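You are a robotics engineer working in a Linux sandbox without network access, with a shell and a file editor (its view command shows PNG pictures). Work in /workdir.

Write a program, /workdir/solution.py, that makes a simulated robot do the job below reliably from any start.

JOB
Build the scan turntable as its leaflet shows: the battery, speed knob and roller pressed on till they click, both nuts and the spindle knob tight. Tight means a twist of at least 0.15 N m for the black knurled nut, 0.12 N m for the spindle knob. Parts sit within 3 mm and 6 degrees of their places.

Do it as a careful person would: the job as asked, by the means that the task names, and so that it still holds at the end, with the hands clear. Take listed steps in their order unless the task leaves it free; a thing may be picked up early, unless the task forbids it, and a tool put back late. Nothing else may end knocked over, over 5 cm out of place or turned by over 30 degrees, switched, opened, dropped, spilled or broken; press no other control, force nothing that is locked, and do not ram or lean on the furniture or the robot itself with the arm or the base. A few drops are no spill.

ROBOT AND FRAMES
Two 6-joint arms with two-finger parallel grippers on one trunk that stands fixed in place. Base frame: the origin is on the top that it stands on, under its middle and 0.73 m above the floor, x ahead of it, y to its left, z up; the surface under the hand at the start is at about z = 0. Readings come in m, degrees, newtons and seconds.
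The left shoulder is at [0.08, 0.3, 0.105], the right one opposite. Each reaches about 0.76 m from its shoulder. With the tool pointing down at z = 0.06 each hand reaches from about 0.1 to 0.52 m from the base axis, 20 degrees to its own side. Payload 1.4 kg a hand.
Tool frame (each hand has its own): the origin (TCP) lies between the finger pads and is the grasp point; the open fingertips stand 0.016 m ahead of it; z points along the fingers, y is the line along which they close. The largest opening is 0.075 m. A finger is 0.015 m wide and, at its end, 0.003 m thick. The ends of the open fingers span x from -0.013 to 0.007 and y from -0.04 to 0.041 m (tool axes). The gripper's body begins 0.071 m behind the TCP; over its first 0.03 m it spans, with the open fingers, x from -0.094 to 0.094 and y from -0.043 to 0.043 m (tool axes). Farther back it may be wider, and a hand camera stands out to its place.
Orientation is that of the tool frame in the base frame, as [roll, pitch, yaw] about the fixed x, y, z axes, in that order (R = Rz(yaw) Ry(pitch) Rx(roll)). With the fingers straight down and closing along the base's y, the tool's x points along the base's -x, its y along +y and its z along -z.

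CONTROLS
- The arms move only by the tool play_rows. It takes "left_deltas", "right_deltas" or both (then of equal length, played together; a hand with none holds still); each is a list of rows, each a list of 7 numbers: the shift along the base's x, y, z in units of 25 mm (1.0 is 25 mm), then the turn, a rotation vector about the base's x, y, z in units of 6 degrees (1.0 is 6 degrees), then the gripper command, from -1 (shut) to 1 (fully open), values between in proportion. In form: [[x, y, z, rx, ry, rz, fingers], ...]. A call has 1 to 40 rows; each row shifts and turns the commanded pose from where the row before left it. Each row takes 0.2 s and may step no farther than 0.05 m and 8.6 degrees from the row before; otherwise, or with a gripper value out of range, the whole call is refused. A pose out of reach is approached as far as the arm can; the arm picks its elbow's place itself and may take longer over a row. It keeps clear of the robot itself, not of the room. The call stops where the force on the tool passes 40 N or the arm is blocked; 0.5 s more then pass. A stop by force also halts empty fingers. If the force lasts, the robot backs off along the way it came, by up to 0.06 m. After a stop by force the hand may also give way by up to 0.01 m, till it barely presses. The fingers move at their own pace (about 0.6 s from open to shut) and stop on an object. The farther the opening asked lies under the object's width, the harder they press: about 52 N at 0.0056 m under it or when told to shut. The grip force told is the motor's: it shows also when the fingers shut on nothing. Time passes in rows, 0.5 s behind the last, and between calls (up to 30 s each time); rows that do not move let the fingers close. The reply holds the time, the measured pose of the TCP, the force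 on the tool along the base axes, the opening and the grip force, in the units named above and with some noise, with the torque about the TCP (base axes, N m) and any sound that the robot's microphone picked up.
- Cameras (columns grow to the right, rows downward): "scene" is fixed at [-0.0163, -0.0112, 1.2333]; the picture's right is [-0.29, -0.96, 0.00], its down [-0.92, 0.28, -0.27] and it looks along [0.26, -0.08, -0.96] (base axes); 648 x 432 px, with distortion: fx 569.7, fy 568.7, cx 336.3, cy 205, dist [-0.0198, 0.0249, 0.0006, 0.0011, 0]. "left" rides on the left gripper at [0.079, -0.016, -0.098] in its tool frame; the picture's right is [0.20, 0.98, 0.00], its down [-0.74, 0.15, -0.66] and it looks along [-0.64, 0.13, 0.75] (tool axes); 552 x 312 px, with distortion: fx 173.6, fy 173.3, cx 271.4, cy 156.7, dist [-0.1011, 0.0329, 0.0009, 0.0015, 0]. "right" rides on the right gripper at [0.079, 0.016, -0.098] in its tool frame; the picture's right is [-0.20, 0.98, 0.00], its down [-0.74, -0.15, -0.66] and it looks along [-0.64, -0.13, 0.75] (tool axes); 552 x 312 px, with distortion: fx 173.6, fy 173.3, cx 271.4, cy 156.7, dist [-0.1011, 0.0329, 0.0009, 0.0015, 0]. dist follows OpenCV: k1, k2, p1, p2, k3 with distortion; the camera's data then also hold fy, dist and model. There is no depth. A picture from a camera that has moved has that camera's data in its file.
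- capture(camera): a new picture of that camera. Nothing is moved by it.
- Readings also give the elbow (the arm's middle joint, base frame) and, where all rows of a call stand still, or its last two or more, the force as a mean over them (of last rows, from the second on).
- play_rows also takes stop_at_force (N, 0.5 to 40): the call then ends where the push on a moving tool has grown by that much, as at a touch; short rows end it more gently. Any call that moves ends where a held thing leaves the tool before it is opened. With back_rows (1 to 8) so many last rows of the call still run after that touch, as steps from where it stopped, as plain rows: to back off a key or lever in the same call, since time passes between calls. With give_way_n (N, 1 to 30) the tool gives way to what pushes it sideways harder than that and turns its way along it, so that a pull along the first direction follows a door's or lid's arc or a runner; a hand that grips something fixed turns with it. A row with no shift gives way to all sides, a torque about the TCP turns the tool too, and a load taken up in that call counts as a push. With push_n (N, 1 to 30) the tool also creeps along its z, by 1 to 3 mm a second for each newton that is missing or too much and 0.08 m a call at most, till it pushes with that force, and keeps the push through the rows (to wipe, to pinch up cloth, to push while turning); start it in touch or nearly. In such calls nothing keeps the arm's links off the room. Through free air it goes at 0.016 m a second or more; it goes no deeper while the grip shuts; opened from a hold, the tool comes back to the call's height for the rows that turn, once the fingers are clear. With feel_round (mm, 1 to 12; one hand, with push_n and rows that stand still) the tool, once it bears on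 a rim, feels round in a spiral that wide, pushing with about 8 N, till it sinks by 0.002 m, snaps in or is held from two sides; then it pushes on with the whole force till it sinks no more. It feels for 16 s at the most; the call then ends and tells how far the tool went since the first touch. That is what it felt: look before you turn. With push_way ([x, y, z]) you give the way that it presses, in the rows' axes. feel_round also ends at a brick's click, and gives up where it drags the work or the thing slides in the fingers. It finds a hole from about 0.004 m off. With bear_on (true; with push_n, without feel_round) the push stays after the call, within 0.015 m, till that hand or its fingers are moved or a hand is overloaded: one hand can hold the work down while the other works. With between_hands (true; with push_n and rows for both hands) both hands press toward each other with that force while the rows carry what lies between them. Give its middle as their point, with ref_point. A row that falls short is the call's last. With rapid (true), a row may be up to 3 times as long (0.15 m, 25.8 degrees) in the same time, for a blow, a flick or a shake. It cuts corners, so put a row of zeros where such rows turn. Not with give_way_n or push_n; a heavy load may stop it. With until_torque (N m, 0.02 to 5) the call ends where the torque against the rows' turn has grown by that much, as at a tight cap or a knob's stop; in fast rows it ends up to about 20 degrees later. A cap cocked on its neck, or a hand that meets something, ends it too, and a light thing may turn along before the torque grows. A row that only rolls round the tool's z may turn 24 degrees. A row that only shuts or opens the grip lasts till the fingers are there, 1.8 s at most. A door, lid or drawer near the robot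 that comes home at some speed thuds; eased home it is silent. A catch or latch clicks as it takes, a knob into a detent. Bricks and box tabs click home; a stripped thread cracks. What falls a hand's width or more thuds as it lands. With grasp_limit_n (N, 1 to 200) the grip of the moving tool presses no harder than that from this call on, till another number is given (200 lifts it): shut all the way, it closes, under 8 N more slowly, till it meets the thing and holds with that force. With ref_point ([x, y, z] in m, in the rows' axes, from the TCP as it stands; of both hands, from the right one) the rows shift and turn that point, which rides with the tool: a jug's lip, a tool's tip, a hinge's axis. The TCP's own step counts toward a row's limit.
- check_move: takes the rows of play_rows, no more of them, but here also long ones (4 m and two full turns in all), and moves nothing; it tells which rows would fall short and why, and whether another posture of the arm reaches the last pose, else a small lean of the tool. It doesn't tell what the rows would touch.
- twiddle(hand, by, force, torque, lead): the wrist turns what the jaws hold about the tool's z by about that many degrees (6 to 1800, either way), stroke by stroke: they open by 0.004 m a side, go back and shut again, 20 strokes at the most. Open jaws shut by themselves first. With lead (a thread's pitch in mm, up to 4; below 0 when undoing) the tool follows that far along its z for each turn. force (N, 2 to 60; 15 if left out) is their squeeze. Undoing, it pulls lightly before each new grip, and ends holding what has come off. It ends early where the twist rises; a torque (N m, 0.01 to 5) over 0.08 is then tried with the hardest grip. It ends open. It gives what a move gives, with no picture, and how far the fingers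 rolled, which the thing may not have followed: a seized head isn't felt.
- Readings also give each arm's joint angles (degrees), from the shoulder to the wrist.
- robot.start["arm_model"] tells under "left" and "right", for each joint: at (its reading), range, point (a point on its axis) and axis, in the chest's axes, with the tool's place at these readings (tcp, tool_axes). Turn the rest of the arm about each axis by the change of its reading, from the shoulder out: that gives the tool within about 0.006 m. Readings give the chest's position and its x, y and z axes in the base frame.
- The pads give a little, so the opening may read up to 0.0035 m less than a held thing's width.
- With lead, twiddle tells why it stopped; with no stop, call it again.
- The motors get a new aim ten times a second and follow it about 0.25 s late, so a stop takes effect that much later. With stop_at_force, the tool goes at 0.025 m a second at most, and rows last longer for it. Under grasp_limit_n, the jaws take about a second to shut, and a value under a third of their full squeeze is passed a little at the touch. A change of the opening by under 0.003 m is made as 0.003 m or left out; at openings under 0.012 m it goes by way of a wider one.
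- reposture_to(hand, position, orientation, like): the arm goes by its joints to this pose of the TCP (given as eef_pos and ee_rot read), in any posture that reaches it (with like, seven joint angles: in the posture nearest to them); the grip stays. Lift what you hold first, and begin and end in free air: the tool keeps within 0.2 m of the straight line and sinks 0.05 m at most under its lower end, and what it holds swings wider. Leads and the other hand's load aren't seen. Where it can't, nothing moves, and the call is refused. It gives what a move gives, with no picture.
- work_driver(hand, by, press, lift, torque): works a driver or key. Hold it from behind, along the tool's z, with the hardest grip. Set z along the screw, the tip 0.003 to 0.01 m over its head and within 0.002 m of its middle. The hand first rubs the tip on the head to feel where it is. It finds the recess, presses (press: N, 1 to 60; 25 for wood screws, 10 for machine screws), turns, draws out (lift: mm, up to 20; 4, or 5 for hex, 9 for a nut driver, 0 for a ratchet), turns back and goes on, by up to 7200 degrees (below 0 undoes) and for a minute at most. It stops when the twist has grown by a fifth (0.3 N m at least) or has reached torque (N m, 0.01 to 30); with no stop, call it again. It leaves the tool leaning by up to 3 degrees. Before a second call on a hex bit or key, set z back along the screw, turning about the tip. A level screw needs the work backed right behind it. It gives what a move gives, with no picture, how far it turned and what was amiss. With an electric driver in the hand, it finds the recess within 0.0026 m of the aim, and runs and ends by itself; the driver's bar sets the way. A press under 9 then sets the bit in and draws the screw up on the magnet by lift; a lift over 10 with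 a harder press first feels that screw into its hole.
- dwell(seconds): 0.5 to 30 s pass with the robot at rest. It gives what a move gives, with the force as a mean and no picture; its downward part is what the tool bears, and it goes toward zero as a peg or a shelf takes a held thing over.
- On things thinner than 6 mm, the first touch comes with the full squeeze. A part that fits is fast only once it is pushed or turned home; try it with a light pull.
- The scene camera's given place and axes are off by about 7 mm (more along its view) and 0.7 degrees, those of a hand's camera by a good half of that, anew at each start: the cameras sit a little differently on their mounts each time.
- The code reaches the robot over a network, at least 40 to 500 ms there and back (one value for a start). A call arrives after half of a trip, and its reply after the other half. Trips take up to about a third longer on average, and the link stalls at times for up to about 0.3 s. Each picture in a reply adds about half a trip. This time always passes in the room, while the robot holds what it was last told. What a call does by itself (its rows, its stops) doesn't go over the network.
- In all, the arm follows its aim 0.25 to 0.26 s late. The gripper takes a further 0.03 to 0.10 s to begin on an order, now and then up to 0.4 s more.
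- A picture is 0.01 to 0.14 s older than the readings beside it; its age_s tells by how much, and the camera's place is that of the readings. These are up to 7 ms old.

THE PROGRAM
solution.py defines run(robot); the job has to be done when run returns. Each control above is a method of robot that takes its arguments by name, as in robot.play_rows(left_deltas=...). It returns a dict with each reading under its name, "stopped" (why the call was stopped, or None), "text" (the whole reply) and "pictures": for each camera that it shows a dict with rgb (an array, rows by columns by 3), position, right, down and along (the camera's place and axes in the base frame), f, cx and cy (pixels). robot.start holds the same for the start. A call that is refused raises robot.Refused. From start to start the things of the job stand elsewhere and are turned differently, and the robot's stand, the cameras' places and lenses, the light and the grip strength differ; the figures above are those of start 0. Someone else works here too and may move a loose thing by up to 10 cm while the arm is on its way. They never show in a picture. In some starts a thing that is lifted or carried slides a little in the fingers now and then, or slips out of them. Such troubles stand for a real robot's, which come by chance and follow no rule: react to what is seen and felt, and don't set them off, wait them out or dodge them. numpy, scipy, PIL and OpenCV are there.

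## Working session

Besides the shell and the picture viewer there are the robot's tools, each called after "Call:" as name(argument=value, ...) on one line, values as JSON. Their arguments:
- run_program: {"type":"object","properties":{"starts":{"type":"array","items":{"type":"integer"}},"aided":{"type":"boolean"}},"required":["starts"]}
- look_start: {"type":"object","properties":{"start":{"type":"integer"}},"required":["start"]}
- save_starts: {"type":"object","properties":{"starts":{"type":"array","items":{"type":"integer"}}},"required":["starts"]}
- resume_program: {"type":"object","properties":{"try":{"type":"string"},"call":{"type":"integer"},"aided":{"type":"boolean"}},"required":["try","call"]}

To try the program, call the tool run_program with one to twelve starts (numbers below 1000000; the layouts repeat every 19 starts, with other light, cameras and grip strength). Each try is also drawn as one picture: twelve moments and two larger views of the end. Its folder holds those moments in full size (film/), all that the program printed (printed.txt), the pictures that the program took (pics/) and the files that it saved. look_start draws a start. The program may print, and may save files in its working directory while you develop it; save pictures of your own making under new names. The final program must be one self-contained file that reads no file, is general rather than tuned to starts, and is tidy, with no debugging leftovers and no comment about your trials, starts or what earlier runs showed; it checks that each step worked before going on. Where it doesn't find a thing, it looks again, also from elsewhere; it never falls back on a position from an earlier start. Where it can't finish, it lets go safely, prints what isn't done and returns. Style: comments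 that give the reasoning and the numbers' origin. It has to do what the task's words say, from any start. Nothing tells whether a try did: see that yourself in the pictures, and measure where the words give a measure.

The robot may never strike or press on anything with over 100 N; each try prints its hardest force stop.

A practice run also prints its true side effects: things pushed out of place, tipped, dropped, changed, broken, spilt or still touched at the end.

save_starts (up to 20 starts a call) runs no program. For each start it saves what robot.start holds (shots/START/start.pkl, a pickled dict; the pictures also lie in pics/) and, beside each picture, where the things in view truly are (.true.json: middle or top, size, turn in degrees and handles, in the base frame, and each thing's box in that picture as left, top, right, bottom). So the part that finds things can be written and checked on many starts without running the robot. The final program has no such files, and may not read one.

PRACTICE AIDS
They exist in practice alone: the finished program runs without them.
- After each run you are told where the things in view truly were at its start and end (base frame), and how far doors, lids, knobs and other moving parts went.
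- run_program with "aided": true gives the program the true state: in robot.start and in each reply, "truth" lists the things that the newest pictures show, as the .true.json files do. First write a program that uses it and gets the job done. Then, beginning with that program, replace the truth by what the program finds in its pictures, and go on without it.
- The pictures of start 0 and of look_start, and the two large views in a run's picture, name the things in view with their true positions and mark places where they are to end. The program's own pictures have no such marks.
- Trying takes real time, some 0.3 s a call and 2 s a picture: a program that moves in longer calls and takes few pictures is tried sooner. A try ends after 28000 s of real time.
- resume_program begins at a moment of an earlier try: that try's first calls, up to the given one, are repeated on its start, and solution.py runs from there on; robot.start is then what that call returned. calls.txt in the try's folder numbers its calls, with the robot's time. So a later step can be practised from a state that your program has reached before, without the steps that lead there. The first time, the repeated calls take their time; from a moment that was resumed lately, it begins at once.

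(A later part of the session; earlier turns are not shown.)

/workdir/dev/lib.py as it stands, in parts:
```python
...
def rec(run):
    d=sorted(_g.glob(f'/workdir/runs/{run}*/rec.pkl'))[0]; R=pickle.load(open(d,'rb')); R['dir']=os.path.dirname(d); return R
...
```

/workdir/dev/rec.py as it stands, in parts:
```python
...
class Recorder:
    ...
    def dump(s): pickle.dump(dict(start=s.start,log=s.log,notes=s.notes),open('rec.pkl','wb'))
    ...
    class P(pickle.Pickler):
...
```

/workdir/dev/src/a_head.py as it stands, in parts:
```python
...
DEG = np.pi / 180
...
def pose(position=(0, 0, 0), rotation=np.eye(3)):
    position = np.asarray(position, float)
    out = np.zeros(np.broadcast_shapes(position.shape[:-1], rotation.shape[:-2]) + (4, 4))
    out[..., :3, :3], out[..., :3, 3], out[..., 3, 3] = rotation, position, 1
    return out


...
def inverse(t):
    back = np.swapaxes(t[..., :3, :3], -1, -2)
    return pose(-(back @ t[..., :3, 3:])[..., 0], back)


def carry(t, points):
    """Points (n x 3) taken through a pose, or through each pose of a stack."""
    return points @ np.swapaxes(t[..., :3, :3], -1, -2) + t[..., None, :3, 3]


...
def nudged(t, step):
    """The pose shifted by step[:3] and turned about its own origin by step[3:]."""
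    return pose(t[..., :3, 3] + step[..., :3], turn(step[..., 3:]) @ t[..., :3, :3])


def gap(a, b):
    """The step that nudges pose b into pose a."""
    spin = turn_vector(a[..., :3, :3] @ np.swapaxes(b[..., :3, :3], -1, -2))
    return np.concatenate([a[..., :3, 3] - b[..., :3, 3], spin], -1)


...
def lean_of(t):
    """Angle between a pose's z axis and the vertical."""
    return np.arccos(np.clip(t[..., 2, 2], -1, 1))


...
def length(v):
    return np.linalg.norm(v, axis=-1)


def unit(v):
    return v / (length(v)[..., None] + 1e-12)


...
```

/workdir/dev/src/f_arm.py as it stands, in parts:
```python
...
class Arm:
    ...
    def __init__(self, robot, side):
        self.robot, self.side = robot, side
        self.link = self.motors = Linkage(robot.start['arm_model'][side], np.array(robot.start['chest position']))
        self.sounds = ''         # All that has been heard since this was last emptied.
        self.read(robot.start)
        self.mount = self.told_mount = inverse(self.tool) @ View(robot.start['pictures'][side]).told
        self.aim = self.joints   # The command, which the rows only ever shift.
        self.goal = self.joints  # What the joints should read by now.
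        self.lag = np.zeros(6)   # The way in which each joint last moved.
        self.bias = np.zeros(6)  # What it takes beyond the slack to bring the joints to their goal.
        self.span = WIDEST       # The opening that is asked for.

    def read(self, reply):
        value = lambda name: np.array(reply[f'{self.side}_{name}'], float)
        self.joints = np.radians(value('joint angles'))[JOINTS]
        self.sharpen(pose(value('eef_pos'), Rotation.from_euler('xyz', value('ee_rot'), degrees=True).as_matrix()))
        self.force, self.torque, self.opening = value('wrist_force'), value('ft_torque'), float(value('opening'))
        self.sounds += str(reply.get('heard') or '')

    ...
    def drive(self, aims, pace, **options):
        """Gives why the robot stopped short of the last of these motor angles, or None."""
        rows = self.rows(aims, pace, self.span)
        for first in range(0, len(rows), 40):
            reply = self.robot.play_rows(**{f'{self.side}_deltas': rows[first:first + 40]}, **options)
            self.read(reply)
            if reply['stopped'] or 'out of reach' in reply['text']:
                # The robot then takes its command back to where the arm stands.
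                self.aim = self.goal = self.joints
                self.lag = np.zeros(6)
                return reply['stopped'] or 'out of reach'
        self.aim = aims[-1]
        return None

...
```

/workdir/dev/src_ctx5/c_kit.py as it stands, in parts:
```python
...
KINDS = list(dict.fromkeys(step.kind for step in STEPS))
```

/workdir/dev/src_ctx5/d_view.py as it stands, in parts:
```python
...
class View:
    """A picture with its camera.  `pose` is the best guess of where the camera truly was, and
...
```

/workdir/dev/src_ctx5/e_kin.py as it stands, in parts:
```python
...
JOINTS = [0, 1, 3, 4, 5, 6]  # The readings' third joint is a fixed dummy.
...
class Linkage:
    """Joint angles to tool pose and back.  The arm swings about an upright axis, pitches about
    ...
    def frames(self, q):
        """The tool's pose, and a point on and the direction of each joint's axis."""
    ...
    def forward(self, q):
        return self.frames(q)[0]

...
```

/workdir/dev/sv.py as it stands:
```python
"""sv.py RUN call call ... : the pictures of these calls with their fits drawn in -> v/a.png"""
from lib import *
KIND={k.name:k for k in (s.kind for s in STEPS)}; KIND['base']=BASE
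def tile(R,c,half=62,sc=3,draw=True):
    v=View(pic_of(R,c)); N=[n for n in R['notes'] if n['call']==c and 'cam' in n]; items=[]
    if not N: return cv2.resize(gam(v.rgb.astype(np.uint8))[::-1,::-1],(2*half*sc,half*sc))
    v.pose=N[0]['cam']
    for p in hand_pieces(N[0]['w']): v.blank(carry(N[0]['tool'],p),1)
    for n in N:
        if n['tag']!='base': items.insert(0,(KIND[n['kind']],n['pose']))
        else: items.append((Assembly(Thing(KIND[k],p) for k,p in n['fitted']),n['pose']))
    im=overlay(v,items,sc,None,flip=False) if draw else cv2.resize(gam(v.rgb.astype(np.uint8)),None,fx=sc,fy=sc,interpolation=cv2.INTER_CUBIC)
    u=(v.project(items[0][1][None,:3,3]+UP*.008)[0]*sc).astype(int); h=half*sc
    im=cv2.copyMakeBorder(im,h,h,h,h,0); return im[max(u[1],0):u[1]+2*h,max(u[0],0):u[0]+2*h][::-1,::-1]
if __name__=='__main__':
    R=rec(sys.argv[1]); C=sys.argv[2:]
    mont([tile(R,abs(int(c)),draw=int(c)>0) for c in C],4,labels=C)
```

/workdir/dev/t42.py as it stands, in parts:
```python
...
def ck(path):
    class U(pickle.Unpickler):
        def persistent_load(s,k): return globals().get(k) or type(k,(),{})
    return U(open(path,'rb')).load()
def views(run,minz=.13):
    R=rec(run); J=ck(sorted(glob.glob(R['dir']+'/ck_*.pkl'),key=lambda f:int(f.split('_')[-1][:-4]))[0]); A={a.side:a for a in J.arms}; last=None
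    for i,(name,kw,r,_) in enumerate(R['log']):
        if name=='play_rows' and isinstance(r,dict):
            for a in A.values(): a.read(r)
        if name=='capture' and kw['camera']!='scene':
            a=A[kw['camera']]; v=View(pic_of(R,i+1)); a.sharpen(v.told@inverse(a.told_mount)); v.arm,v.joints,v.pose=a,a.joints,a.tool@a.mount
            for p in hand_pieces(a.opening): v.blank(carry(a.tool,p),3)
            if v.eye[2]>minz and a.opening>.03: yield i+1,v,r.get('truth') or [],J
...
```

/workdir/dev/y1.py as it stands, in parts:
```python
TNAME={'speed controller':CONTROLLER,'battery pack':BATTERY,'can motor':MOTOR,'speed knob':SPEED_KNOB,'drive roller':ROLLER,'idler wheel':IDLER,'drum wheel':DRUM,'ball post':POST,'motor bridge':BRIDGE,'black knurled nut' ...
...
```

View /workdir/v/a.png

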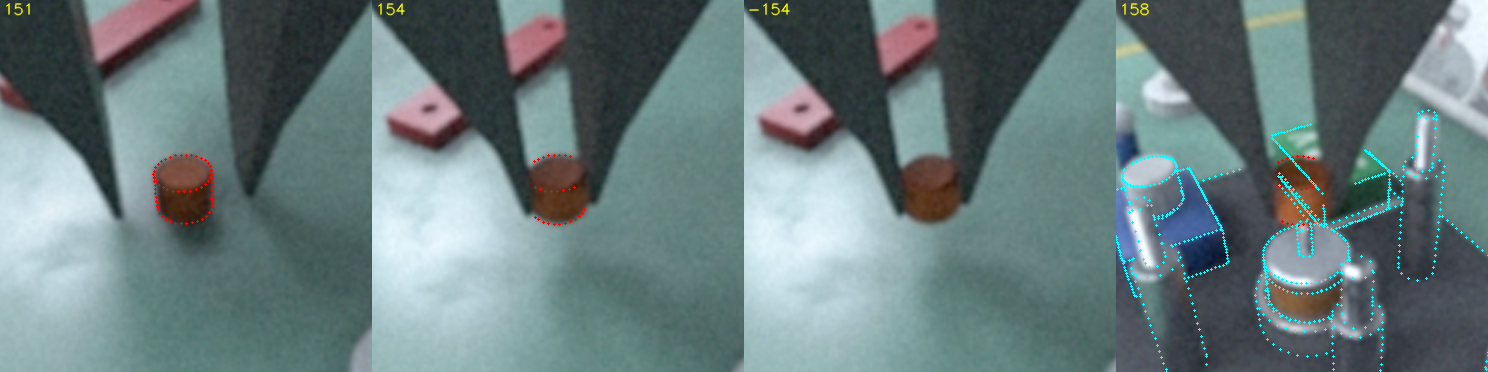

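```bash
cd /workdir/dev; cat > t49.py <<'E'
from lib import *
np.set_printoptions(precision=1)
R=rec('023_start2')
r=R['log'][153][2]
print(r.keys())
for t in r.get('truth',[])[:16]: print(t)
print([n for n in R['notes'] if n['tag']=='truth'][:1])
E
python t49.py | cut -c1-400; cat y1.py; cat build.py
```

```text
dict_keys(['stopped', 'text', 'taken', 'truth', 'pictures'])
{'name': 'turntable base', 'centre': [0.407, -0.095, 0.048], 'size': [0.25, 0.14, 0.097], 'yaw': -90.0, 'tilt': 0, 'foot_top_z': [0.0, 0.097]}
{'name': 'speed controller', 'centre': [0.372, -0.008, 0.03], 'size': [0.046, 0.036, 0.031], 'yaw': -90.0, 'tilt': 0, 'foot_top_z': [0.014, 0.045]}
{'name': 'can motor', 'centre': [0.407, -0.067, 0.034], 'size': [0.026, 0.026, 0.039], 'yaw': -86.0, 'tilt': 0, 'foot_top_z': [0.014, 0.053]}
{'name': 'idler wheel', 'centre': [0.564, 0.163, 0.006], 'size': [0.044, 0.044, 0.012], 'yaw': -167.0, 'tilt': 0, 'foot_top_z': [0.0, 0.012]}
{'name': 'drum wheel', 'centre': [0.421, 0.149, 0.011], 'size': [0.056, 0.056, 0.022], 'yaw': -90.0, 'tilt': 0, 'foot_top_z': [0.0, 0.022]}
{'name': 'ball post', 'centre': [0.32, 0.079, 0.026], 'size': [0.018, 0.018, 0.052], 'yaw': -107.0, 'tilt': 0, 'foot_top_z': [0.0, 0.052]}
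{'name': 'ball post', 'centre': [0.52, -0.414, 0.026], 'size': [0.018, 0.018, 0.052], 'yaw': -52.0, 'tilt': 0, 'foot_top_z': [0.0, 0.052]}
{'name': 'ball post', 'centre': [0.191, -0.306, 0.026], 'size': [0.018, 0.018, 0.052], 'yaw': 132.0, 'tilt': 0, 'foot_top_z': [0.0, 0.052]}
{'name': 'motor bridge', 'centre': [0.142, 0.015, 0.005], 'size': [0.026, 0.11, 0.01], 'yaw': -13.0, 'tilt': 0, 'foot_top_z': [0.0, 0.01]}
{'name': 'scan platter', 'centre': [0.446, -0.308, 0.011], 'size': [0.128, 0.128, 0.022], 'yaw': -85.0, 'tilt': 0, 'foot_top_z': [0.0, 0.022]}
{'name': 'marker peg', 'centre': [0.293, -0.233, 0.022], 'size': [0.016, 0.016, 0.044], 'yaw': -22.0, 'tilt': 0, 'foot_top_z': [0.0, 0.045]}
{'name': 'marker peg', 'centre': [0.37, 0.067, 0.022], 'size': [0.016, 0.016, 0.044], 'yaw': 81.0, 'tilt': 0, 'foot_top_z': [0.0, 0.045]}
{'name': 'marker peg', 'centre': [0.294, -0.174, 0.022], 'size': [0.016, 0.016, 0.044], 'yaw': 53.0, 'tilt': 0, 'foot_top_z': [0.0, 0.045]}
{'name': 'battery pack', 'centre': [0.445, -0.007, 0.024], 'size': [0.052, 0.03, 0.02], 'yaw': 91.0, 'tilt': 0, 'foot_top_z': [0.014, 0.034]}
{'name': 'speed knob', 'centre': [0.372, -0.008, 0.043], 'size': [0.02, 0.02, 0.015], 'yaw': -26.0, 'tilt': 0, 'foot_top_z': [0.035, 0.05]}
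{'name': 'drive roller', 'centre': [0.2, -0.069, 0.022], 'size': [0.016, 0.016, 0.013], 'yaw': -123.0, 'tilt': 2, 'foot_top_z': [0.015, 0.028]}
[]
TNAME={'speed controller':CONTROLLER,'battery pack':BATTERY,'can motor':MOTOR,'speed knob':SPEED_KNOB,'drive roller':ROLLER,'idler wheel':IDLER,'drum wheel':DRUM,'ball post':POST,'motor bridge':BRIDGE,'black knurled nut':NUT,'scan platter':PLATTER,'spindle knob':SPINDLE_KNOB,'marker peg':PEG}
class DevJob(Job):
    """checkpoints, and a line of print for each step"""
    def work(s,step):
        checkpoint(s); n=len(REC.notes); c=len(REC.log)
        try: super().work(step)
        finally: print(summary(step,REC.notes[n:],len(REC.log)-c,c+BASECALL),end='; ')
    def run(s):
        if not STATE: s.prepare()
        for step in STEPS[s.done:LAST]: s.work(step); s.done+=1
        checkpoint(s); s.overlook()
def summary(step,N,calls,c):
    g=lambda t:[n for n in N if n['tag']==t]; o='%d %s %s p%d'%(c,step.kind.name[-4:],''.join(n['arm'][0] for n in g('move')),len(g('peck'))-1)
    if g('sink') and g('sink')[-1]['rocks']: o+=' r%d'%g('sink')[-1]['rocks']
    if g('stroke'): o+=' s%d T%.2f'%(len(g('stroke')),g('stroke')[-1]['T'])
    if g('inspect'): o+=' m'+','.join('%.0f'%(i['match']*100) for i in g('inspect'))
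    return o
LAST=99
def run(robot):
    s=restore() if STATE else DevJob(robot); s.robot=robot
    for a in s.arms: a.robot=robot
    s.run()
"""build.py [extra files...] [ck file] [NAME=value] -> ../solution.py ; 'final' alone builds without the recorder and the DEV lines"""
import sys,glob,base64,zlib,re
src=''.join(open(f).read() for f in sorted(glob.glob('/workdir/dev/src/*.py')))
if sys.argv[1:]==['final']: src=''.join(l for l in src.splitlines(True) if not l.rstrip().endswith('# DEV'))
else:
    ck=[f for f in sys.argv[1:] if f.endswith('.pkl')]
    src+=''.join('\n\n'+open('/workdir/dev/'+f).read() for f in sys.argv[1:] if f.endswith('.py'))+open('/workdir/dev/rec.py').read()
    src+=''.join(a+'\n' for a in sys.argv[1:] if '=' in a)
    src+='STATE=%r\nBASECALL=%d\n'%((base64.b64encode(zlib.compress(open(ck[0],'rb').read())),int(re.findall(r'ck_(\d+)',ck[0])[0])) if ck else (None,0))
compile(src,'solution.py','exec'); open('/workdir/solution.py','w').write(src); print(len(src.splitlines()),'lines')
```

```bash
cd /workdir/dev; cat > t49.py <<'E'
"""true grip (centre in the tool frame) along each hold"""
from lib import *
np.set_printoptions(precision=1)
exec(open('y1.py').readline()); KIND={k.name:k for k in KINDS}
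for run in sys.argv[1:]:
    R=rec(run); line=''
    for n in R['notes']:
        if n['tag']=='move':
            if line: print(line)
            line='%s %d %s t%.0f'%(run[-2:],n['call'],n['kind'][-5:],180-np.degrees(lean_of(n['grip']))); first=None
        if n['tag'] in('low','held'):
            k=KIND[n['kind']]; T=n['tool']; tr=[t for t in R['log'][n['call']-1][2].get('truth',[]) if TNAME.get(t['name']) is k]
            if not tr: line+=' | -'; continue
            t=min(tr,key=lambda t:length(np.array(t['centre'])-T[:3,3])); c=carry(inverse(T),np.array([t['centre']]))[0]*1e3
            if length(c)>40: line+=' | -'; continue
            if n['tag']=='low': first=c; continue
            if first is None: first=c
            line+=' | %s %d°'%(np.round(c-first).astype(int).tolist(),t['tilt'])
    print(line.replace(', ',','))
E
python t49.py 023_start2 023_start7 023_start12 | sed 's/, /,/g' | cut -c1-200
```

```text
t2 40 oller t12 | [0,1,1] 1° | [1,4,1] 1°
t2 62 ttery t30 | [1,-1,0] 1° | [0,1,-2] 4°
t2 90 motor t18 | [0,1,2] 1° | [0,-1,1] 1°
t2 117  knob t12 | [1,-1,1] 1° | [1,-4,0] 1° | [1,-1,0] 1° | [1,-3,0] 1°
t2 147 oller t12 | [0,1,-1] 2° | [0,2,0] 5° | [0,1,-1] 5° | [-1,3,0] 5° | [-1,0,-1] 5° | [0,2,0] 5° | [0,3,-1] 5°
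t2 308 oller t12 | [0,0,0] 0° | [0,3,0] 5° | [0,0,-1] 5° | [1,1,0] 6° | [1,0,0] 6° | [0,4,-1] 6° | [0,1,-1] 5°
t2 421 oller t6 | [0,1,0] 0° | [1,1,0] 0°
t2 448 idler t24 | [0,1,1] 1° | [1,1,0] 1°
t2 471 drum t30 | [1,-1,0] 1° | [1,1,-1] 1°
t2 502  post t10 | [2,0,1] 0° | [1,2,-1] 1°
t2 530  post t12 | [0,-1,0] 0° | [2,0,0] 1°
t2 553  post t10 | [1,0,1] 0° | [-1,0,-1] 1°
t2 575 ridge t12 | [1,1,0] 1° | [3,1,0] 1°
t2 601 nut t18 | - | - | -
t2 631 nut t0 | - | - | -
t2 656 nut t18
t2 668 nut t30
t7 40 oller t6 | [-2,1,-1] 0° | [-2,0,-2] 1°
t7 61 ttery t12 | [0,2,0] 0° | [2,5,0] 1°
t7 89 motor t18 | [0,-2,0] 1° | [-1,-1,0] 1°
t7 117  knob t12 | [0,0,0] 1° | [0,-2,-1] 2° | [0,-1,-1] 2° | [1,0,-1] 1°
t7 159 oller t18 | [-1,0,0] 0° | [0,2,-1] 1° | [0,-1,0] 0° | [0,2,-1] 1°
t7 188 idler t18 | [-1,-2,0] 1° | [0,1,-1] 1°
t7 211 drum t30 | [0,-2,0] 1° | [0,-1,0] 1°
t7 233 drum t30 | [0,1,0] 0° | [-2,1,0] 1° | [0,1,0] 0° | [1,3,0] 0°
t7 283  post t10 | [-1,-2,1] 0° | [1,0,1] 0°
t7 304  post t12 | [0,0,0] 1° | [-2,-3,-1] 1°
t7 326  post t18 | [1,-1,0] 1° | [-3,-2,0] 1°
t7 350 ridge t10 | [0,0,0] 0° | [3,1,0] 1°
t7 376 nut t12 | - | - | [0,0,0] 5°
t7 403 nut t18 | - | - | - | -
t7 434 nut t18 | - | - | -
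t7 565 nut t30
t7 575 nut t36 | [-2,2,-4] 45° | -
t7 606 nut t12
12 40 oller t12 | [0,0,0] 0° | [-3,1,-1] 0°
12 65 ttery t12 | [0,0,0] 0° | [-2,0,0] 1°
12 90 motor t12 | [-2,3,-1] 1° | [-3,1,-1] 7°
12 114  knob t10 | [0,1,0] 1° | [4,1,0] 1°
12 138 oller t18 | [2,0,0] 1° | [0,-1,0] 1° | [1,1,-1] 0° | [1,1,-1] 1°
12 178 idler t18 | [0,1,0] 0° | [1,0,-2] 1°
12 202 drum t18 | [0,1,0] 1° | [0,4,-2] 1°
12 227  post t10 | [0,-2,0] 0° | [2,-2,-1] 1°
12 251  post t24 | [0,2,0] 0° | [-2,-1,-2] 0° | [1,2,1] 0° | - | [11,5,4] 6°
12 296  post t30
12 304  post t18 | [0,0,0] 2° | [-2,-3,-1] 1° | [0,-1,0] 1° | [-1,-3,-1] 1°
```

```bash
cd /workdir/dev; python sh.py 023_start12 248 304 move low held base peck sink setback inspect | cut -c1-200
```

```text
248 base 0.79 622 [396.8  -8.7   0.5] [  0.2  -0.1 -88. ]
248 inspect 0.76/0.79 103 [4.1 2.4 3.5] [-12.   -2.3  -0.1]
251 move ball post left 3.4 None tilt 24 [ 157.9 -205.2   -0. ]
258 low 0.90 [ 158.4 -205.9    3.2] lean 0.7 d [-0.1  0.7  2.8] [-0.2  0.2 -0. ]
261 held 0.98/0.98 [ 157.7 -204.6   14.6] lean 0.6 d [-0.2  0.7 -0.2] [0.1 0.2 0. ] w 16.4
263 base 0.83 828 [396.7  -7.6   0.6] [ -0.   -0.1 -88.1]
265 held 0.85/0.85 [438.7 -30.9  35.9] lean 0.3 d [-0.1 -0.2 -0.1] [-0.2  0.2  0.2] w 16.4
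265 base 0.73 1160 [397.2  -7.4   1. ] [ -0.2  -0.1 -87.8]
266 peck [0. 0.] [ 4.5 -2.8 43.5] h 43.5 [ 2.8 -2.2  2.2]
267 peck [0. 0.] [ 0.1 -0.7 24.9] h 24.9 [ 3.2 -1.4  4.3]
268 peck [ 0.2 -0. ] [ 0.2 -2.  21.8] h 22.2 [ 2.6 -3.   0.9]
269 peck [0.3 0.1] [ 1.4 -0.4 23.4] h 24.0 [ 3.9 -2.5  2.7]
270 peck [0.3 0. ] [-0.2 -0.3 24.9] h 26.2 [ 2.8 -2.5  4.2]
271 peck [ 1.5 -0.8] [ 0.9 -1.9 22.9] h 23.8 [ 1.1 -2.1  1.8]
272 peck [ 2.4 -1.3] [ 3.1 -0.7 25.2] h 26.8 [ 4.5 -2.6  3.4]
273 peck [-0.   0.6] [-0.7 -0.2 24.8] h 25.6 [0.5 0.9 2.3]
274 peck [0.4 0.7] [ 0.8 -0.1 24.8] h 25.6 [ 2.7 -1.6  3.5]
277 held 0.98/0.98 [ 157.3 -210.6   21.7] lean 0.8 d [-0.   0.1  0. ] [0.  0.2 0.1] w 16.4
279 base 0.56 666 [384.6   8.7  -6.2] [  0.6   1.1 -87.4]
281 held 0.87/0.87 [440.6 -29.2  79.4] lean 6.7 d [-0.3 -0.3 -0.1] [-0.3  0.6  0.4] w 16.4
281 base 0.25 933 [411.4   5.9   0.5] [ -0.   -0.1 -88.1]
281 setback the base is not where it was
284 held 0.97/0.97 [ 155.7 -186.5   11.6] lean 4.7 d [ 0.  -0.   0.1] [0.1 0.1 0.1] w 16.4
290 setback stopped in row 2 (left hand): the force on the tool passed its limit at 40 N (the readings are from after the stop); the commanded pose is now the measured one
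296 move ball post left 4.8 None tilt 30 [ 160.1 -218.     0. ]
298 setback the ball post is not where it was seen
304 move ball post right 5.2 None tilt 18 [ 202.8 -261.1    2.2]
```

```bash
cd /workdir/dev; cat > lg.py <<'E'
"""lg.py RUN A B: the calls in short"""
from lib import *
R=rec(sys.argv[1]); np.set_printoptions(precision=1)
for c in range(int(sys.argv[2]),int(sys.argv[3])+1):
    name,kw,r,*_=R['log'][c-1]
    if name=='capture': print(c,'cap',kw['camera']); continue
    side=[k for k in kw if k.endswith('deltas')][0][:-7]
    if name!='play_rows': print(c,name); continue
    extra=' '.join(l for l in r['text'].splitlines() if not any(l.startswith(p) for p in('left_','right_','time','chest','truth')))[:110]
    print(c,side[0],len(kw[side+'_deltas']),np.array(r[side+'_eef_pos'])*1e3,np.array(r[side+'_joint angles'])[JOINTS].round(),np.array(r[side+'_wrist_force']),'w%.0f'%(r[side+'_opening']*1e3),extra)
E
python lg.py 023_start12 261 292 | cut -c1-230; python sv.py 023_start12 263 265 277 279 -279 281 -281 284
```

```text
261 cap left
262 l 15 [445.6 -21.9 142.6] [ 38.  44.  41.  72.  75. -34.] [0.9 0.2 0.4] w16 left joints allow a turn about the tool's z of: [80.0, -160.0]
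263 cap left
264 l 3 [442.  -20.4  74. ] [ 38.  46.  51.  65.  74. -34.] [-0.4 -0.6 -0.1] w16 left joints allow a turn about the tool's z of: [80.0, -160.0]
265 cap left
266 l 5 [446.2 -27.1  81.7] [ 38.  47.  49.  65.  74. -33.] [ 2.8 -2.2  2.2] w16 left joints allow a turn about the tool's z of: [80.0, -150.0]
267 l 8 [443.5 -23.6  63.3] [ 38.  46.  55.  61.  74. -33.] [ 3.2 -1.4  4.3] w16 left joints allow a turn about the tool's z of: [80.0, -150.0]
268 l 10 [443.2 -24.9  60.3] [ 38.  46.  54.  61.  74. -33.] [ 2.6 -3.   0.9] w16 left joints allow a turn about the tool's z of: [80.0, -150.0]
269 l 10 [444.9 -23.8  61.8] [ 38.  46.  54.  61.  74. -33.] [ 3.9 -2.5  2.7] w16 left joints allow a turn about the tool's z of: [80.0, -150.0]
270 l 10 [443.4 -23.2  63.3] [ 38.  46.  55.  61.  74. -33.] [ 2.8 -2.5  4.2] w16 left joints allow a turn about the tool's z of: [80.0, -150.0]
271 l 10 [444.  -25.   61.4] [ 38.  46.  54.  62.  74. -33.] [ 1.1 -2.1  1.8] w16 left joints allow a turn about the tool's z of: [80.0, -150.0]
272 l 10 [446.1 -24.9  63.6] [ 38.  47.  53.  62.  74. -33.] [ 4.5 -2.6  3.4] w16 left joints allow a turn about the tool's z of: [80.0, -150.0]
273 l 10 [443.  -22.8  63.2] [ 38.  46.  55.  61.  74. -34.] [0.5 0.9 2.3] w16 left joints allow a turn about the tool's z of: [80.0, -150.0]
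274 l 10 [444.4 -23.3  63.2] [ 38.  46.  54.  61.  74. -34.] [ 2.7 -1.6  3.5] w16 left joints allow a turn about the tool's z of: [80.0, -150.0]
275 l 3 [444.  -22.7  76.1] [ 38.  46.  51.  65.  74. -34.] [-2.8  1.8 -1.3] w16 left joints allow a turn about the tool's z of: [80.0, -150.0]
276 l 16 [ 167.6 -195.8   60.6] [ 79.  49.  49.  64. 101.  31.] [ 0.7 -6.   1.2] w16 left joints allow a turn about the tool's z of: [60.0, -80.0]
277 cap left
278 l 14 [444.5 -22.9 148.3] [ 38.  54.  20.  86.  75. -33.] [-1.3  1.2 -1.3] w16 left joints allow a turn about the tool's z of: [80.0, 0.0]
279 cap left
280 l 3 [440. -16. 113.] [ 37.  38.  58.  60.  75. -34.] [-1.8  0.7  8. ] w16 left joints allow a turn about the tool's z of: [80.0, -160.0]
281 cap left
282 l 10 [438.6 -16.7 142.5] [ 38.  55.  20.  88.  75. -33.] [-0.1  0.7 -0.5] w16 left joints allow a turn about the tool's z of: [80.0, 0.0]
283 l 12 [ 166.9 -176.9   53.8] [78. 46. 55. 62. 96. 15.] [-0.7  1.9  9.4] w16 left joints allow a turn about the tool's z of: [140.0, -100.0]
284 cap left
285 l 4 [ 171.4 -201.3   39.6] [78. 46. 60. 52. 96. 16.] [-0.4 -1.4  8.4] w16 left joints allow a turn about the tool's z of: [50.0, -100.0]
286 l 1 [ 171.2 -201.3   39.3] [78. 46. 60. 52. 96. 16.] [ 0.3 -0.3  9.6] w16 left joints allow a turn about the tool's z of: [50.0, -100.0]
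287 l 2 [ 171.4 -201.3   38.4] [78. 46. 61. 51. 96. 16.] [-0.5  4.2 11.4] w16 left joints allow a turn about the tool's z of: [40.0, -100.0]
288 l 2 [ 173.1 -208.6   39.1] [78. 46. 60. 50. 96. 16.] [-1.7  4.4  5.4] w16 left joints allow a turn about the tool's z of: [50.0, -100.0]
289 l 1 [ 173.2 -206.8   24.6] [78. 47. 61. 49. 96. 16.] [0.3 0.1 1.2] w28 left joints allow a turn about the tool's z of: [50.0, -100.0]
290 l 8 [ 173.8 -206.2   17.5] [78. 48. 61. 49. 96. 16.] [-0.3  1.2  1.5] w28 left joints allow a turn about the tool's z of: [50.0, -100.0] stops so far: 1, the hardest at 40 N stopped in
291 l 3 [ 174.1 -206.3   16.2] [78. 48. 61. 48. 96. 16.] [-0.6  1.3 10.6] w28 left joints allow a turn about the tool's z of: [40.0, -100.0] stops so far: 1, the hardest at 40 N
292 l 1 [ 176.9 -203.9   16.3] [78. 48. 61. 49. 96. 15.] [-0.7  3.8  8.4] w38 left joints allow a turn about the tool's z of: [40.0, -100.0] stops so far: 1, the hardest at 40 N
```

View /workdir/v/a.png

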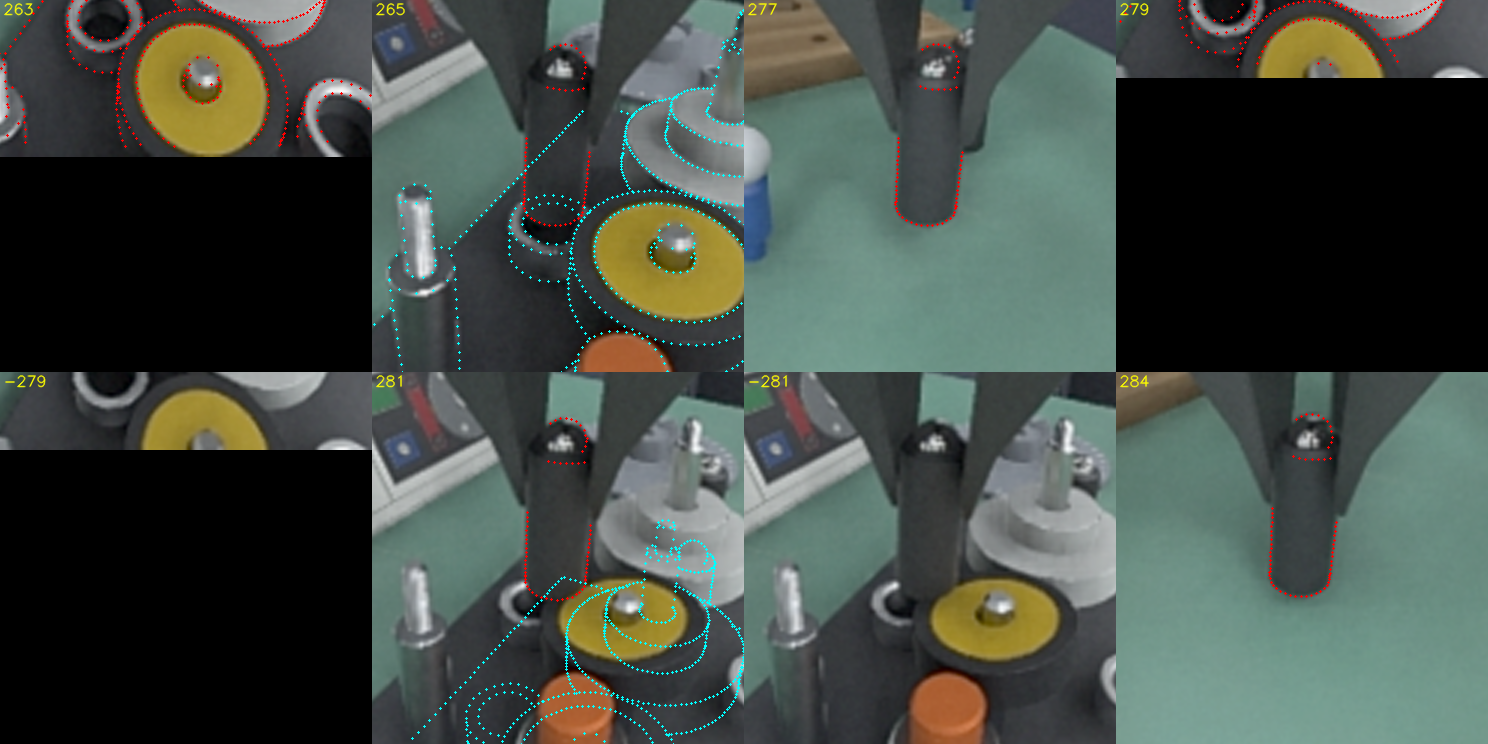

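```bash
cd /workdir/dev; cat > aim.py <<'E'
"""aim.py RUN A B: commanded minus read joints"""
from t42 import ck,glob
from lib import *
R=rec(sys.argv[1]); a,b=int(sys.argv[2]),int(sys.argv[3]); np.set_printoptions(precision=1)
c0=max(c for c in (int(f.split('_')[-1][:-4]) for f in glob.glob(R['dir']+'/ck_*.pkl')) if c<=a)
J=ck(R['dir']+'/ck_%d.pkl'%c0); A={x.side:x for x in J.arms}; P={s:x.motors.forward(x.aim) for s,x in A.items()}
print(c0,{s:np.degrees(x.bias) for s,x in A.items()})
for c in range(c0+1,b+1):
    name,kw,r,*_=R['log'][c-1]
    if name=='capture' and kw['camera']!='scene':
        x=A[kw['camera']]; p=r['pictures'][kw['camera']]; T=View(dict(p,rgb=np.zeros((2,2,3)))).told@inverse(x.told_mount)
        if c>=a: print(c,'cap',T[:3,3]*1e3,np.degrees(x.motors.inverse(T)),'age',p.get('age_s'))
    if name!='play_rows': continue
    s=[k for k in kw if k.endswith('deltas')][0][:-7]; x=A[s]
    for row in kw[s+'_deltas']: P[s]=nudged(P[s],np.array(row[:6])*np.repeat([.025,6*DEG],3))
    x.read(r)
    if c>=a: print(c,s[0],len(kw[s+'_deltas']),'q',np.degrees(x.joints),'aim-q',np.degrees(x.motors.inverse(P[s])-x.joints),gap(P[s],x.motors.forward(x.joints))[:3]*1e3,'!' if r['stopped'] else '')
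    if r['stopped'] or 'out of reach' in r['text']: P[s]=x.motors.forward(x.joints)
E
python aim.py 023_start12 252 292 | cut -c1-200; sed -n 1,90p src/e_kin.py
```

```text
248 {'left': array([-0.3, -0.6,  0.2, -0.1, -0.1, -0.3]), 'right': array([-0.3, -0.2,  0.4, -0.2, -0.3, -0.2])}
252 l 29 q [ 78.7  48.4  45.2  68.6 101.3  30.5] aim-q [-0.1  0.4 -0.8  0.4  0.4  0.3] [ 1.6 -0.9  0.6] 
253 cap [ 169.8 -192.7   83.6] [ 78.7  48.6  44.9  68.6 101.3  30.4] age 0.029
254 l 6 q [ 78.3  48.4  54.7  60.4 101.   30.5] aim-q [-0.4 -1.9  1.9 -1.2 -0.6  0.3] [1.4 1.1 7.3] 
255 l 1 q [ 78.7  47.6  56.2  59.1 100.8  30.5] aim-q [-0.2 -1.9  1.8 -1.1 -0.5  0.2] [-0.4  0.7  7.6] 
256 l 1 q [ 78.3  47.7  55.9  59.4 100.7  30.5] aim-q [-0.4 -2.1  1.9 -1.2 -0.2  0.1] [2.3 1.3 9. ] 
257 l 1 q [ 78.4  47.3  56.5  58.7 100.8  30.6] aim-q [ 0.1 -1.9  1.7 -0.9 -0.2 -0. ] [-1.2  0.8  7.9] 
258 cap [ 170.7 -190.1   41.4] [ 78.3  47.2  56.8  58.5 100.8  30.5] age 0.027
259 l 1 q [ 78.5  47.3  56.6  58.6 100.8  30.5] aim-q [-0.  -1.8  1.6 -0.9 -0.1  0.1] [-0.5  0.9  8. ] 
260 l 3 q [ 78.6  47.4  53.8  61.7 100.8  30.2] aim-q [-0.1 -0.7  0.1  0.3 -0.2 -0.2] [-0.3  1.3  5. ] 
261 cap [ 169.2 -189.6   53.1] [ 78.5  47.4  53.8  61.6 100.9  30.2] age 0.036
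262 l 15 q [ 37.6  43.6  41.2  72.   75.  -33.7] aim-q [-0.3 -0.9 -0.6  0.2 -1.  -0.4] [-0.1 -0.2 10.3] 
263 cap [446.7 -21.3 142.7] [ 37.5  43.6  41.1  71.9  75.  -33.6] age 0.017
264 l 3 q [ 37.6  46.3  51.2  65.3  74.4 -34. ] aim-q [-0.2 -0.5 -0.5 -0.2 -0.4 -0.2] [ 3.  -0.9  7. ] 
265 cap [442.9 -20.6  73.8] [ 37.5  46.6  50.8  65.4  74.4 -34. ] age 0.017
266 l 5 q [ 37.9  46.7  49.1  65.2  74.5 -33.4] aim-q [-0.1  0.1  1.  -0.7  0.3  0.3] [ 0.2  1.7 -5.9] 
267 l 8 q [ 37.7  45.8  54.7  61.3  74.5 -33.3] aim-q [-0.1 -0.7  1.8 -1.5  0.2  0. ] [ 0.8  1.6 -2.6] 
268 l 10 q [ 37.8  46.3  54.6  61.2  74.3 -33.2] aim-q [-0.2 -1.1  1.9 -1.3  0.3 -0.1] [1.4 3.  0.4] 
269 l 10 q [ 37.5  46.2  54.4  61.2  74.1 -33.3] aim-q [-0.1 -1.   2.  -1.3  0.5 -0.1] [ 0.1  2.6 -1.1] 
270 l 10 q [ 37.7  45.7  54.9  61.3  74.4 -33.3] aim-q [-0.2 -0.7  1.8 -1.5  0.2 -0.1] [ 1.3  2.2 -2.6] 
271 l 10 q [ 37.7  46.6  53.8  61.8  74.1 -33.3] aim-q [-0.2 -1.1  2.1 -1.6  0.6 -0. ] [ 1.6  2.8 -0.7] 
272 l 10 q [ 37.6  46.4  53.6  61.6  74.3 -33.4] aim-q [-0.1 -0.5  1.6 -1.2  0.4 -0. ] [ 0.5  2.1 -2.9] 
273 l 10 q [ 37.7  45.4  55.4  61.   74.4 -33.5] aim-q [-0.3 -0.5  1.4 -1.2  0.2 -0.1] [ 1.9  2.7 -2.5] 
274 l 10 q [ 37.6  45.8  54.7  61.2  74.2 -33.5] aim-q [-0.3 -0.7  1.8 -1.3  0.4 -0.1] [ 1.3  3.2 -2.5] 
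275 l 3 q [ 37.6  46.2  51.   64.7  74.3 -33.6] aim-q [-0.3  0.5 -0.6  0.9  0.3 -0. ] [ 0.3  3.7 -2.2] 
276 l 16 q [ 78.8  49.1  49.   64.4 100.9  30.8] aim-q [-0.2 -2.5  2.7 -1.7  0.4  0. ] [2.6 1.8 8.8] 
277 cap [ 169.  -195.5   60.2] [ 78.7  49.2  49.1  64.3 101.   30.7] age 0.022
278 l 14 q [ 37.8  53.6  20.4  85.4  75.  -33.3] aim-q [-0.5  0.8 -1.2  0.6 -1.  -0.7] [ 1.8  0.7 -1.1] 
279 cap [445.1 -22.2 146.1] [ 37.7  54.8  18.6  86.5  75.1 -33.3] age 0.039
280 l 3 q [ 37.4  37.5  58.5  60.3  74.6 -33.7] aim-q [-0.6  2.7  1.9  0.4 -0.6 -0.5] [ -4.8   8.1 -32.3] 
281 cap [441.4 -16.2 114.8] [ 37.3  37.1  58.9  59.7  74.7 -33.7] age 0.034
282 l 10 q [ 37.5  54.5  19.6  88.   74.7 -33.3] aim-q [-0.3 -2.4  3.6 -2.   0.3 -0.1] [1.5 2.7 4.2] 
283 l 12 q [78.  46.3 55.4 62.3 95.8 15.2] aim-q [-0.   1.6  2.8 -4.1  0.3  0.5] [  1.4  -3.4 -25. ] 
284 cap [ 167.6 -174.4   50.9] [77.9 46.2 56.1 62.2 95.9 15.1] age 0.023
285 l 4 q [78.  46.2 59.7 52.1 95.7 15.6] aim-q [-0.   0.9  3.9 -2.4  0.4  0.2] [ -0.5   8.7 -25.4] 
286 l 1 q [78.  45.9 60.3 51.6 95.7 15.6] aim-q [-0.   1.2  4.1 -2.7  0.5  0.2] [ -0.4   9.  -29.1] 
287 l 2 q [78.1 45.5 61.2 50.7 96.  15.6] aim-q [-0.1  2.8  3.9 -2.7  0.1  0.2] [ -1.1  11.5 -42.3] 
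288 l 2 q [78.1 46.  60.5 49.5 95.9 15.6] aim-q [-0.2  1.9  2.9 -2.2 -0.   0. ] [  0.3   6.9 -29.7] 
289 l 1 q [78.  47.3 61.3 48.7 95.9 15.6] aim-q [-0.1  0.6  2.1 -1.4  0.   0.1] [  0.2   5.1 -15.2] 
290 l 8 q [77.9 48.2 61.1 48.7 95.8 15.6] aim-q [-0.4  1.9 -6.1  5.3 -0.5  0. ] [ 2.8 -1.7 10.5] !
291 l 3 q [77.9 48.2 61.5 48.3 95.8 15.5] aim-q [-0.2  2.4  1.8 -2.9 -0.2  0.1] [  1.4   1.  -27.9] 
292 l 1 q [77.7 48.1 61.5 48.6 96.4 15.3] aim-q [-0.1  2.5  1.7 -3.3 -0.7  0.3] [ -1.4  -1.4 -28. ] 


# ---------------------------------------------------------------------------
# An arm's geometry.
# ---------------------------------------------------------------------------

JOINTS = [0, 1, 3, 4, 5, 6]  # The readings' third joint is a fixed dummy.
TOOL_DOWN = np.diag([-1.0, 1.0, -1.0])


class Linkage:
    """Joint angles to tool pose and back.  The arm swings about an upright axis, pitches about
    three parallel ones, and ends in two wrist axes that cross, so there is a closed form."""

    def __init__(self, model, chest):
        self.stand, self.zero = np.eye(4), np.radians(model['at'])[JOINTS]
        self.low, self.high = np.radians(model['range'])[JOINTS].T
        self.points = np.array(model['point'])[JOINTS] + chest
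        self.axes = unit(np.array(model['axis'])[JOINTS])
        left, _, right = np.linalg.svd(np.array(model['tool_axes']).T)
        self.tool = pose(np.add(model['tcp'], chest), left @ right)
        # Restate it all for the posture in which the arm points ahead and the tool straight down.
        square = self.zero * [0, 1, 1, 1, 0, 0] + [0, 0, 0, 0, np.pi / 2, 0]
        pointing = self.forward(square)[:3, 2]
        square[3] += np.arctan2(pointing[0], -pointing[2])
        self.tool, self.points, axes = self.frames(square)
        self.zero, self.axes = square, np.round(axes)
        self.points[:, 1] = self.points[0, 1]
        self.points[4] = self.points[5] = [*self.points[5, :2], self.points[4, 2]]

    def amended(self, offsets, stand, longer):
        """The same arm with offsets in its joints, standing elsewhere, and with its tool shifted."""
        out = copy.copy(self)
        out.zero, out.stand, out.tool = self.zero - offsets, stand, self.tool @ pose(longer)
        return out

    def frames(self, q):
        """The tool's pose, and a point on and the direction of each joint's axis."""
        spins = turn((q - self.zero)[..., None] * self.axes)
        t, points, axes = self.stand, [], []
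        for i, (point, axis) in enumerate(zip(self.points, self.axes)):
            t = t @ pose(point - spins[..., i, :, :] @ point, spins[..., i, :, :])
            points.append(carry(t, point[None])[..., 0, :])
            axes.append(t[..., :3, :3] @ axis)
        return t @ self.tool, np.stack(points, -2), np.stack(axes, -2)

    def forward(self, q):
        return self.frames(q)[0]

    def jacobian(self, q, point=None):
        """Step of the tool (about the TCP or a given point) for each joint's turn."""
        tool, points, axes = self.frames(q)
        point = tool[..., None, :3, 3] if point is None else point
        return np.swapaxes(np.concatenate([np.cross(axes, point - points), axes], -1), -1, -2)

    def inverse(self, tool):
        """Joint angles with the elbow up; not a number where the arm is too short."""
        motion = inverse(self.stand) @ tool @ inverse(self.tool)
        wrist = carry(motion, self.points[4:5])[..., 0, :] - self.points[0] * [1, 1, 0]
        swing = np.arctan2(wrist[..., 1], wrist[..., 0])
        rest = about(2, -swing) @ motion[..., :3, :3]  # = Ry(pitch) Rx(tip) Rz(roll)
        pitch = np.arctan2(rest[..., 0, 2], rest[..., 2, 2])
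        tip = -np.arcsin(np.clip(rest[..., 1, 2], -1, 1))
        roll = np.arctan2(rest[..., 1, 0], rest[..., 1, 1])
        # In the arm's plane a point is x - iz, so that a pitch multiplies it by exp(i pitch).
        shoulder, elbow, fist, cross = (p[0] - 1j * p[2] for p in self.points[1:5])
        upper, fore = elbow - shoulder, fist - elbow
        goal = (self.points[0, 0] + length(wrist[..., :2]) - 1j * wrist[..., 2]
                - (cross - fist) * np.exp(1j * pitch) - shoulder)
        cosine = (np.abs(goal) ** 2 - abs(upper) ** 2 - abs(fore) ** 2) / (2 * abs(upper) * abs(fore))
        bend = np.arccos(np.where(np.abs(cosine) < 1, cosine, np.nan)) - np.angle(fore / upper)
        with np.errstate(invalid='ignore'):
            lift = np.angle(goal / (upper + fore * np.exp(1j * bend)))
        turns = np.stack([swing, lift, bend, pitch - lift - bend, tip, roll], -1)
        return self.zero + turns * self.axes.sum(1)

    def room(self, q):
        """Angle to the nearest end of a joint's range."""
        return np.nan_to_num(np.minimum(q - self.low, self.high - q).min(-1), nan=-1)


# A finger's cross-sections in the tool frame, from its tip back, as measured in the hand camera's
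# pictures (mm): z; far and near x; inner and outer y, counted from the gripping face.
FINGER = np.array([[14, -3.5, 6.8, 0, 2.7], [9, -8.6, 7.6, 0.1, 3.2], [-3, -19.3, 7.6, 0.3, 5.2],
                   [-16, -29.1, 8.4, 0.6, 7.2], [-37, -46.8, 9, 1.6, 15.4], [-57, -57, 8.8, 1.8, 23.6],
                   [-87, -62, 9, 2, 26]]) * MM


def finger_corners(side, opening):
    """Corners of the sections of the finger on the -y or +y side."""
```

```bash
cd /workdir/dev; ls /workdir/runs/*/rec.pkl | sed 's/.*runs.//; s/.rec.pkl//' | tr '\n' ' '; cat > t50.py <<'E'
"""dataset: aim-q at settled free-air poses"""
from lib import *
import glob
out=[]
for run in sys.argv[1:]:
    R=rec(run); st=R.get('start') or R.get('start0')
    if st is None: print(R.keys()); break
    if abs(st['time_s'])>1: print(run,'resumed'); continue
    L={s:Linkage(st['arm_model'][s],np.array(st['chest position'])) for s in('left','right')}
    rd=lambda r,s:pose(np.array(r[s+'_eef_pos']),Rotation.from_euler('xyz',r[s+'_ee_rot'],degrees=True).as_matrix())
    P={s:rd(st,s) for s in L}; D={s:np.zeros(6) for s in L}; Q={s:L[s].inverse(P[s]) for s in L}
    contact={n['call'] for n in R['notes'] if n['tag'] in('sink','press','stroke')}; pk=[n['call'] for n in R['notes'] if n['tag']=='peck']
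    contact|={c for c in pk if c-1 in pk}
    for c,(name,kw,r,*_) in enumerate(R['log'],1):
        if name!='play_rows': continue
        s=[k for k in kw if k.endswith('deltas')][0][:-7]; A=[L[s].inverse(P[s])]
        for row in kw[s+'_deltas']: P[s]=nudged(P[s],np.array(row[:6])*np.repeat([.025,6*DEG],3)); A.append(L[s].inverse(P[s]))
        q=L[s].inverse(rd(r,s)); A=np.array(A)
        # play operator: how far the aim has gone in its last direction
        run_=np.zeros(6)
        for j in range(6):
            d=np.diff(A[:,j]); nz=np.nonzero(np.abs(d)>1e-4)[0]
            if len(nz):
                sg=np.sign(d[nz[-1]]); k=nz[-1]
                while k>0 and d[k-1]*sg>-1e-4: k-=1
                run_[j]=A[-1,j]-A[k,j]
        if not r['stopped'] and c not in contact and 'out of reach' not in r['text']:
            _,pts,_=L[s].frames(q); tcp=rd(r,s)[:3,3]; way=unit((pts[4]-pts[0])*[1,1,0]); rr=np.r_[pts@way,tcp@way]
            out.append(dict(run=run,side=s,call=c,q=q,e=A[-1]-q,run_=run_,last=A[-1]-A[-2],rr=rr,z=tcp[2],w=r[s+'_opening'],n=len(A)-1))
        if r['stopped'] or 'out of reach' in r['text']: P[s]=rd(r,s)
pickle.dump(out,open('slack.pkl','wb')); print(len(out))
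E
python t50.py 019_start1 019_start6 019_start9 021_start2 023_start2 023_start7 023_start12; grep -n "start" rec.py | head
```

```text
008_start17 008_start4 009_start17 009_start4 010_start17 011_start3 012_start17 013_start3 014_start17 014_start3 015_start17 016_start17 017_start17 018_start5 019_start1 019_start6 019_start9 021_start2 022_start2 023_start12 023_start2 023_start7 1478
7:    def __init__(s,robot): s._r=robot; s.start=robot.start; s.Refused=robot.Refused; s.log=[]; s.truth=robot.start.get('truth'); s.notes=[]; s.t=0
18:    def dump(s): pickle.dump(dict(start=s.start,log=s.log,notes=s.notes),open('rec.pkl','wb'))
```

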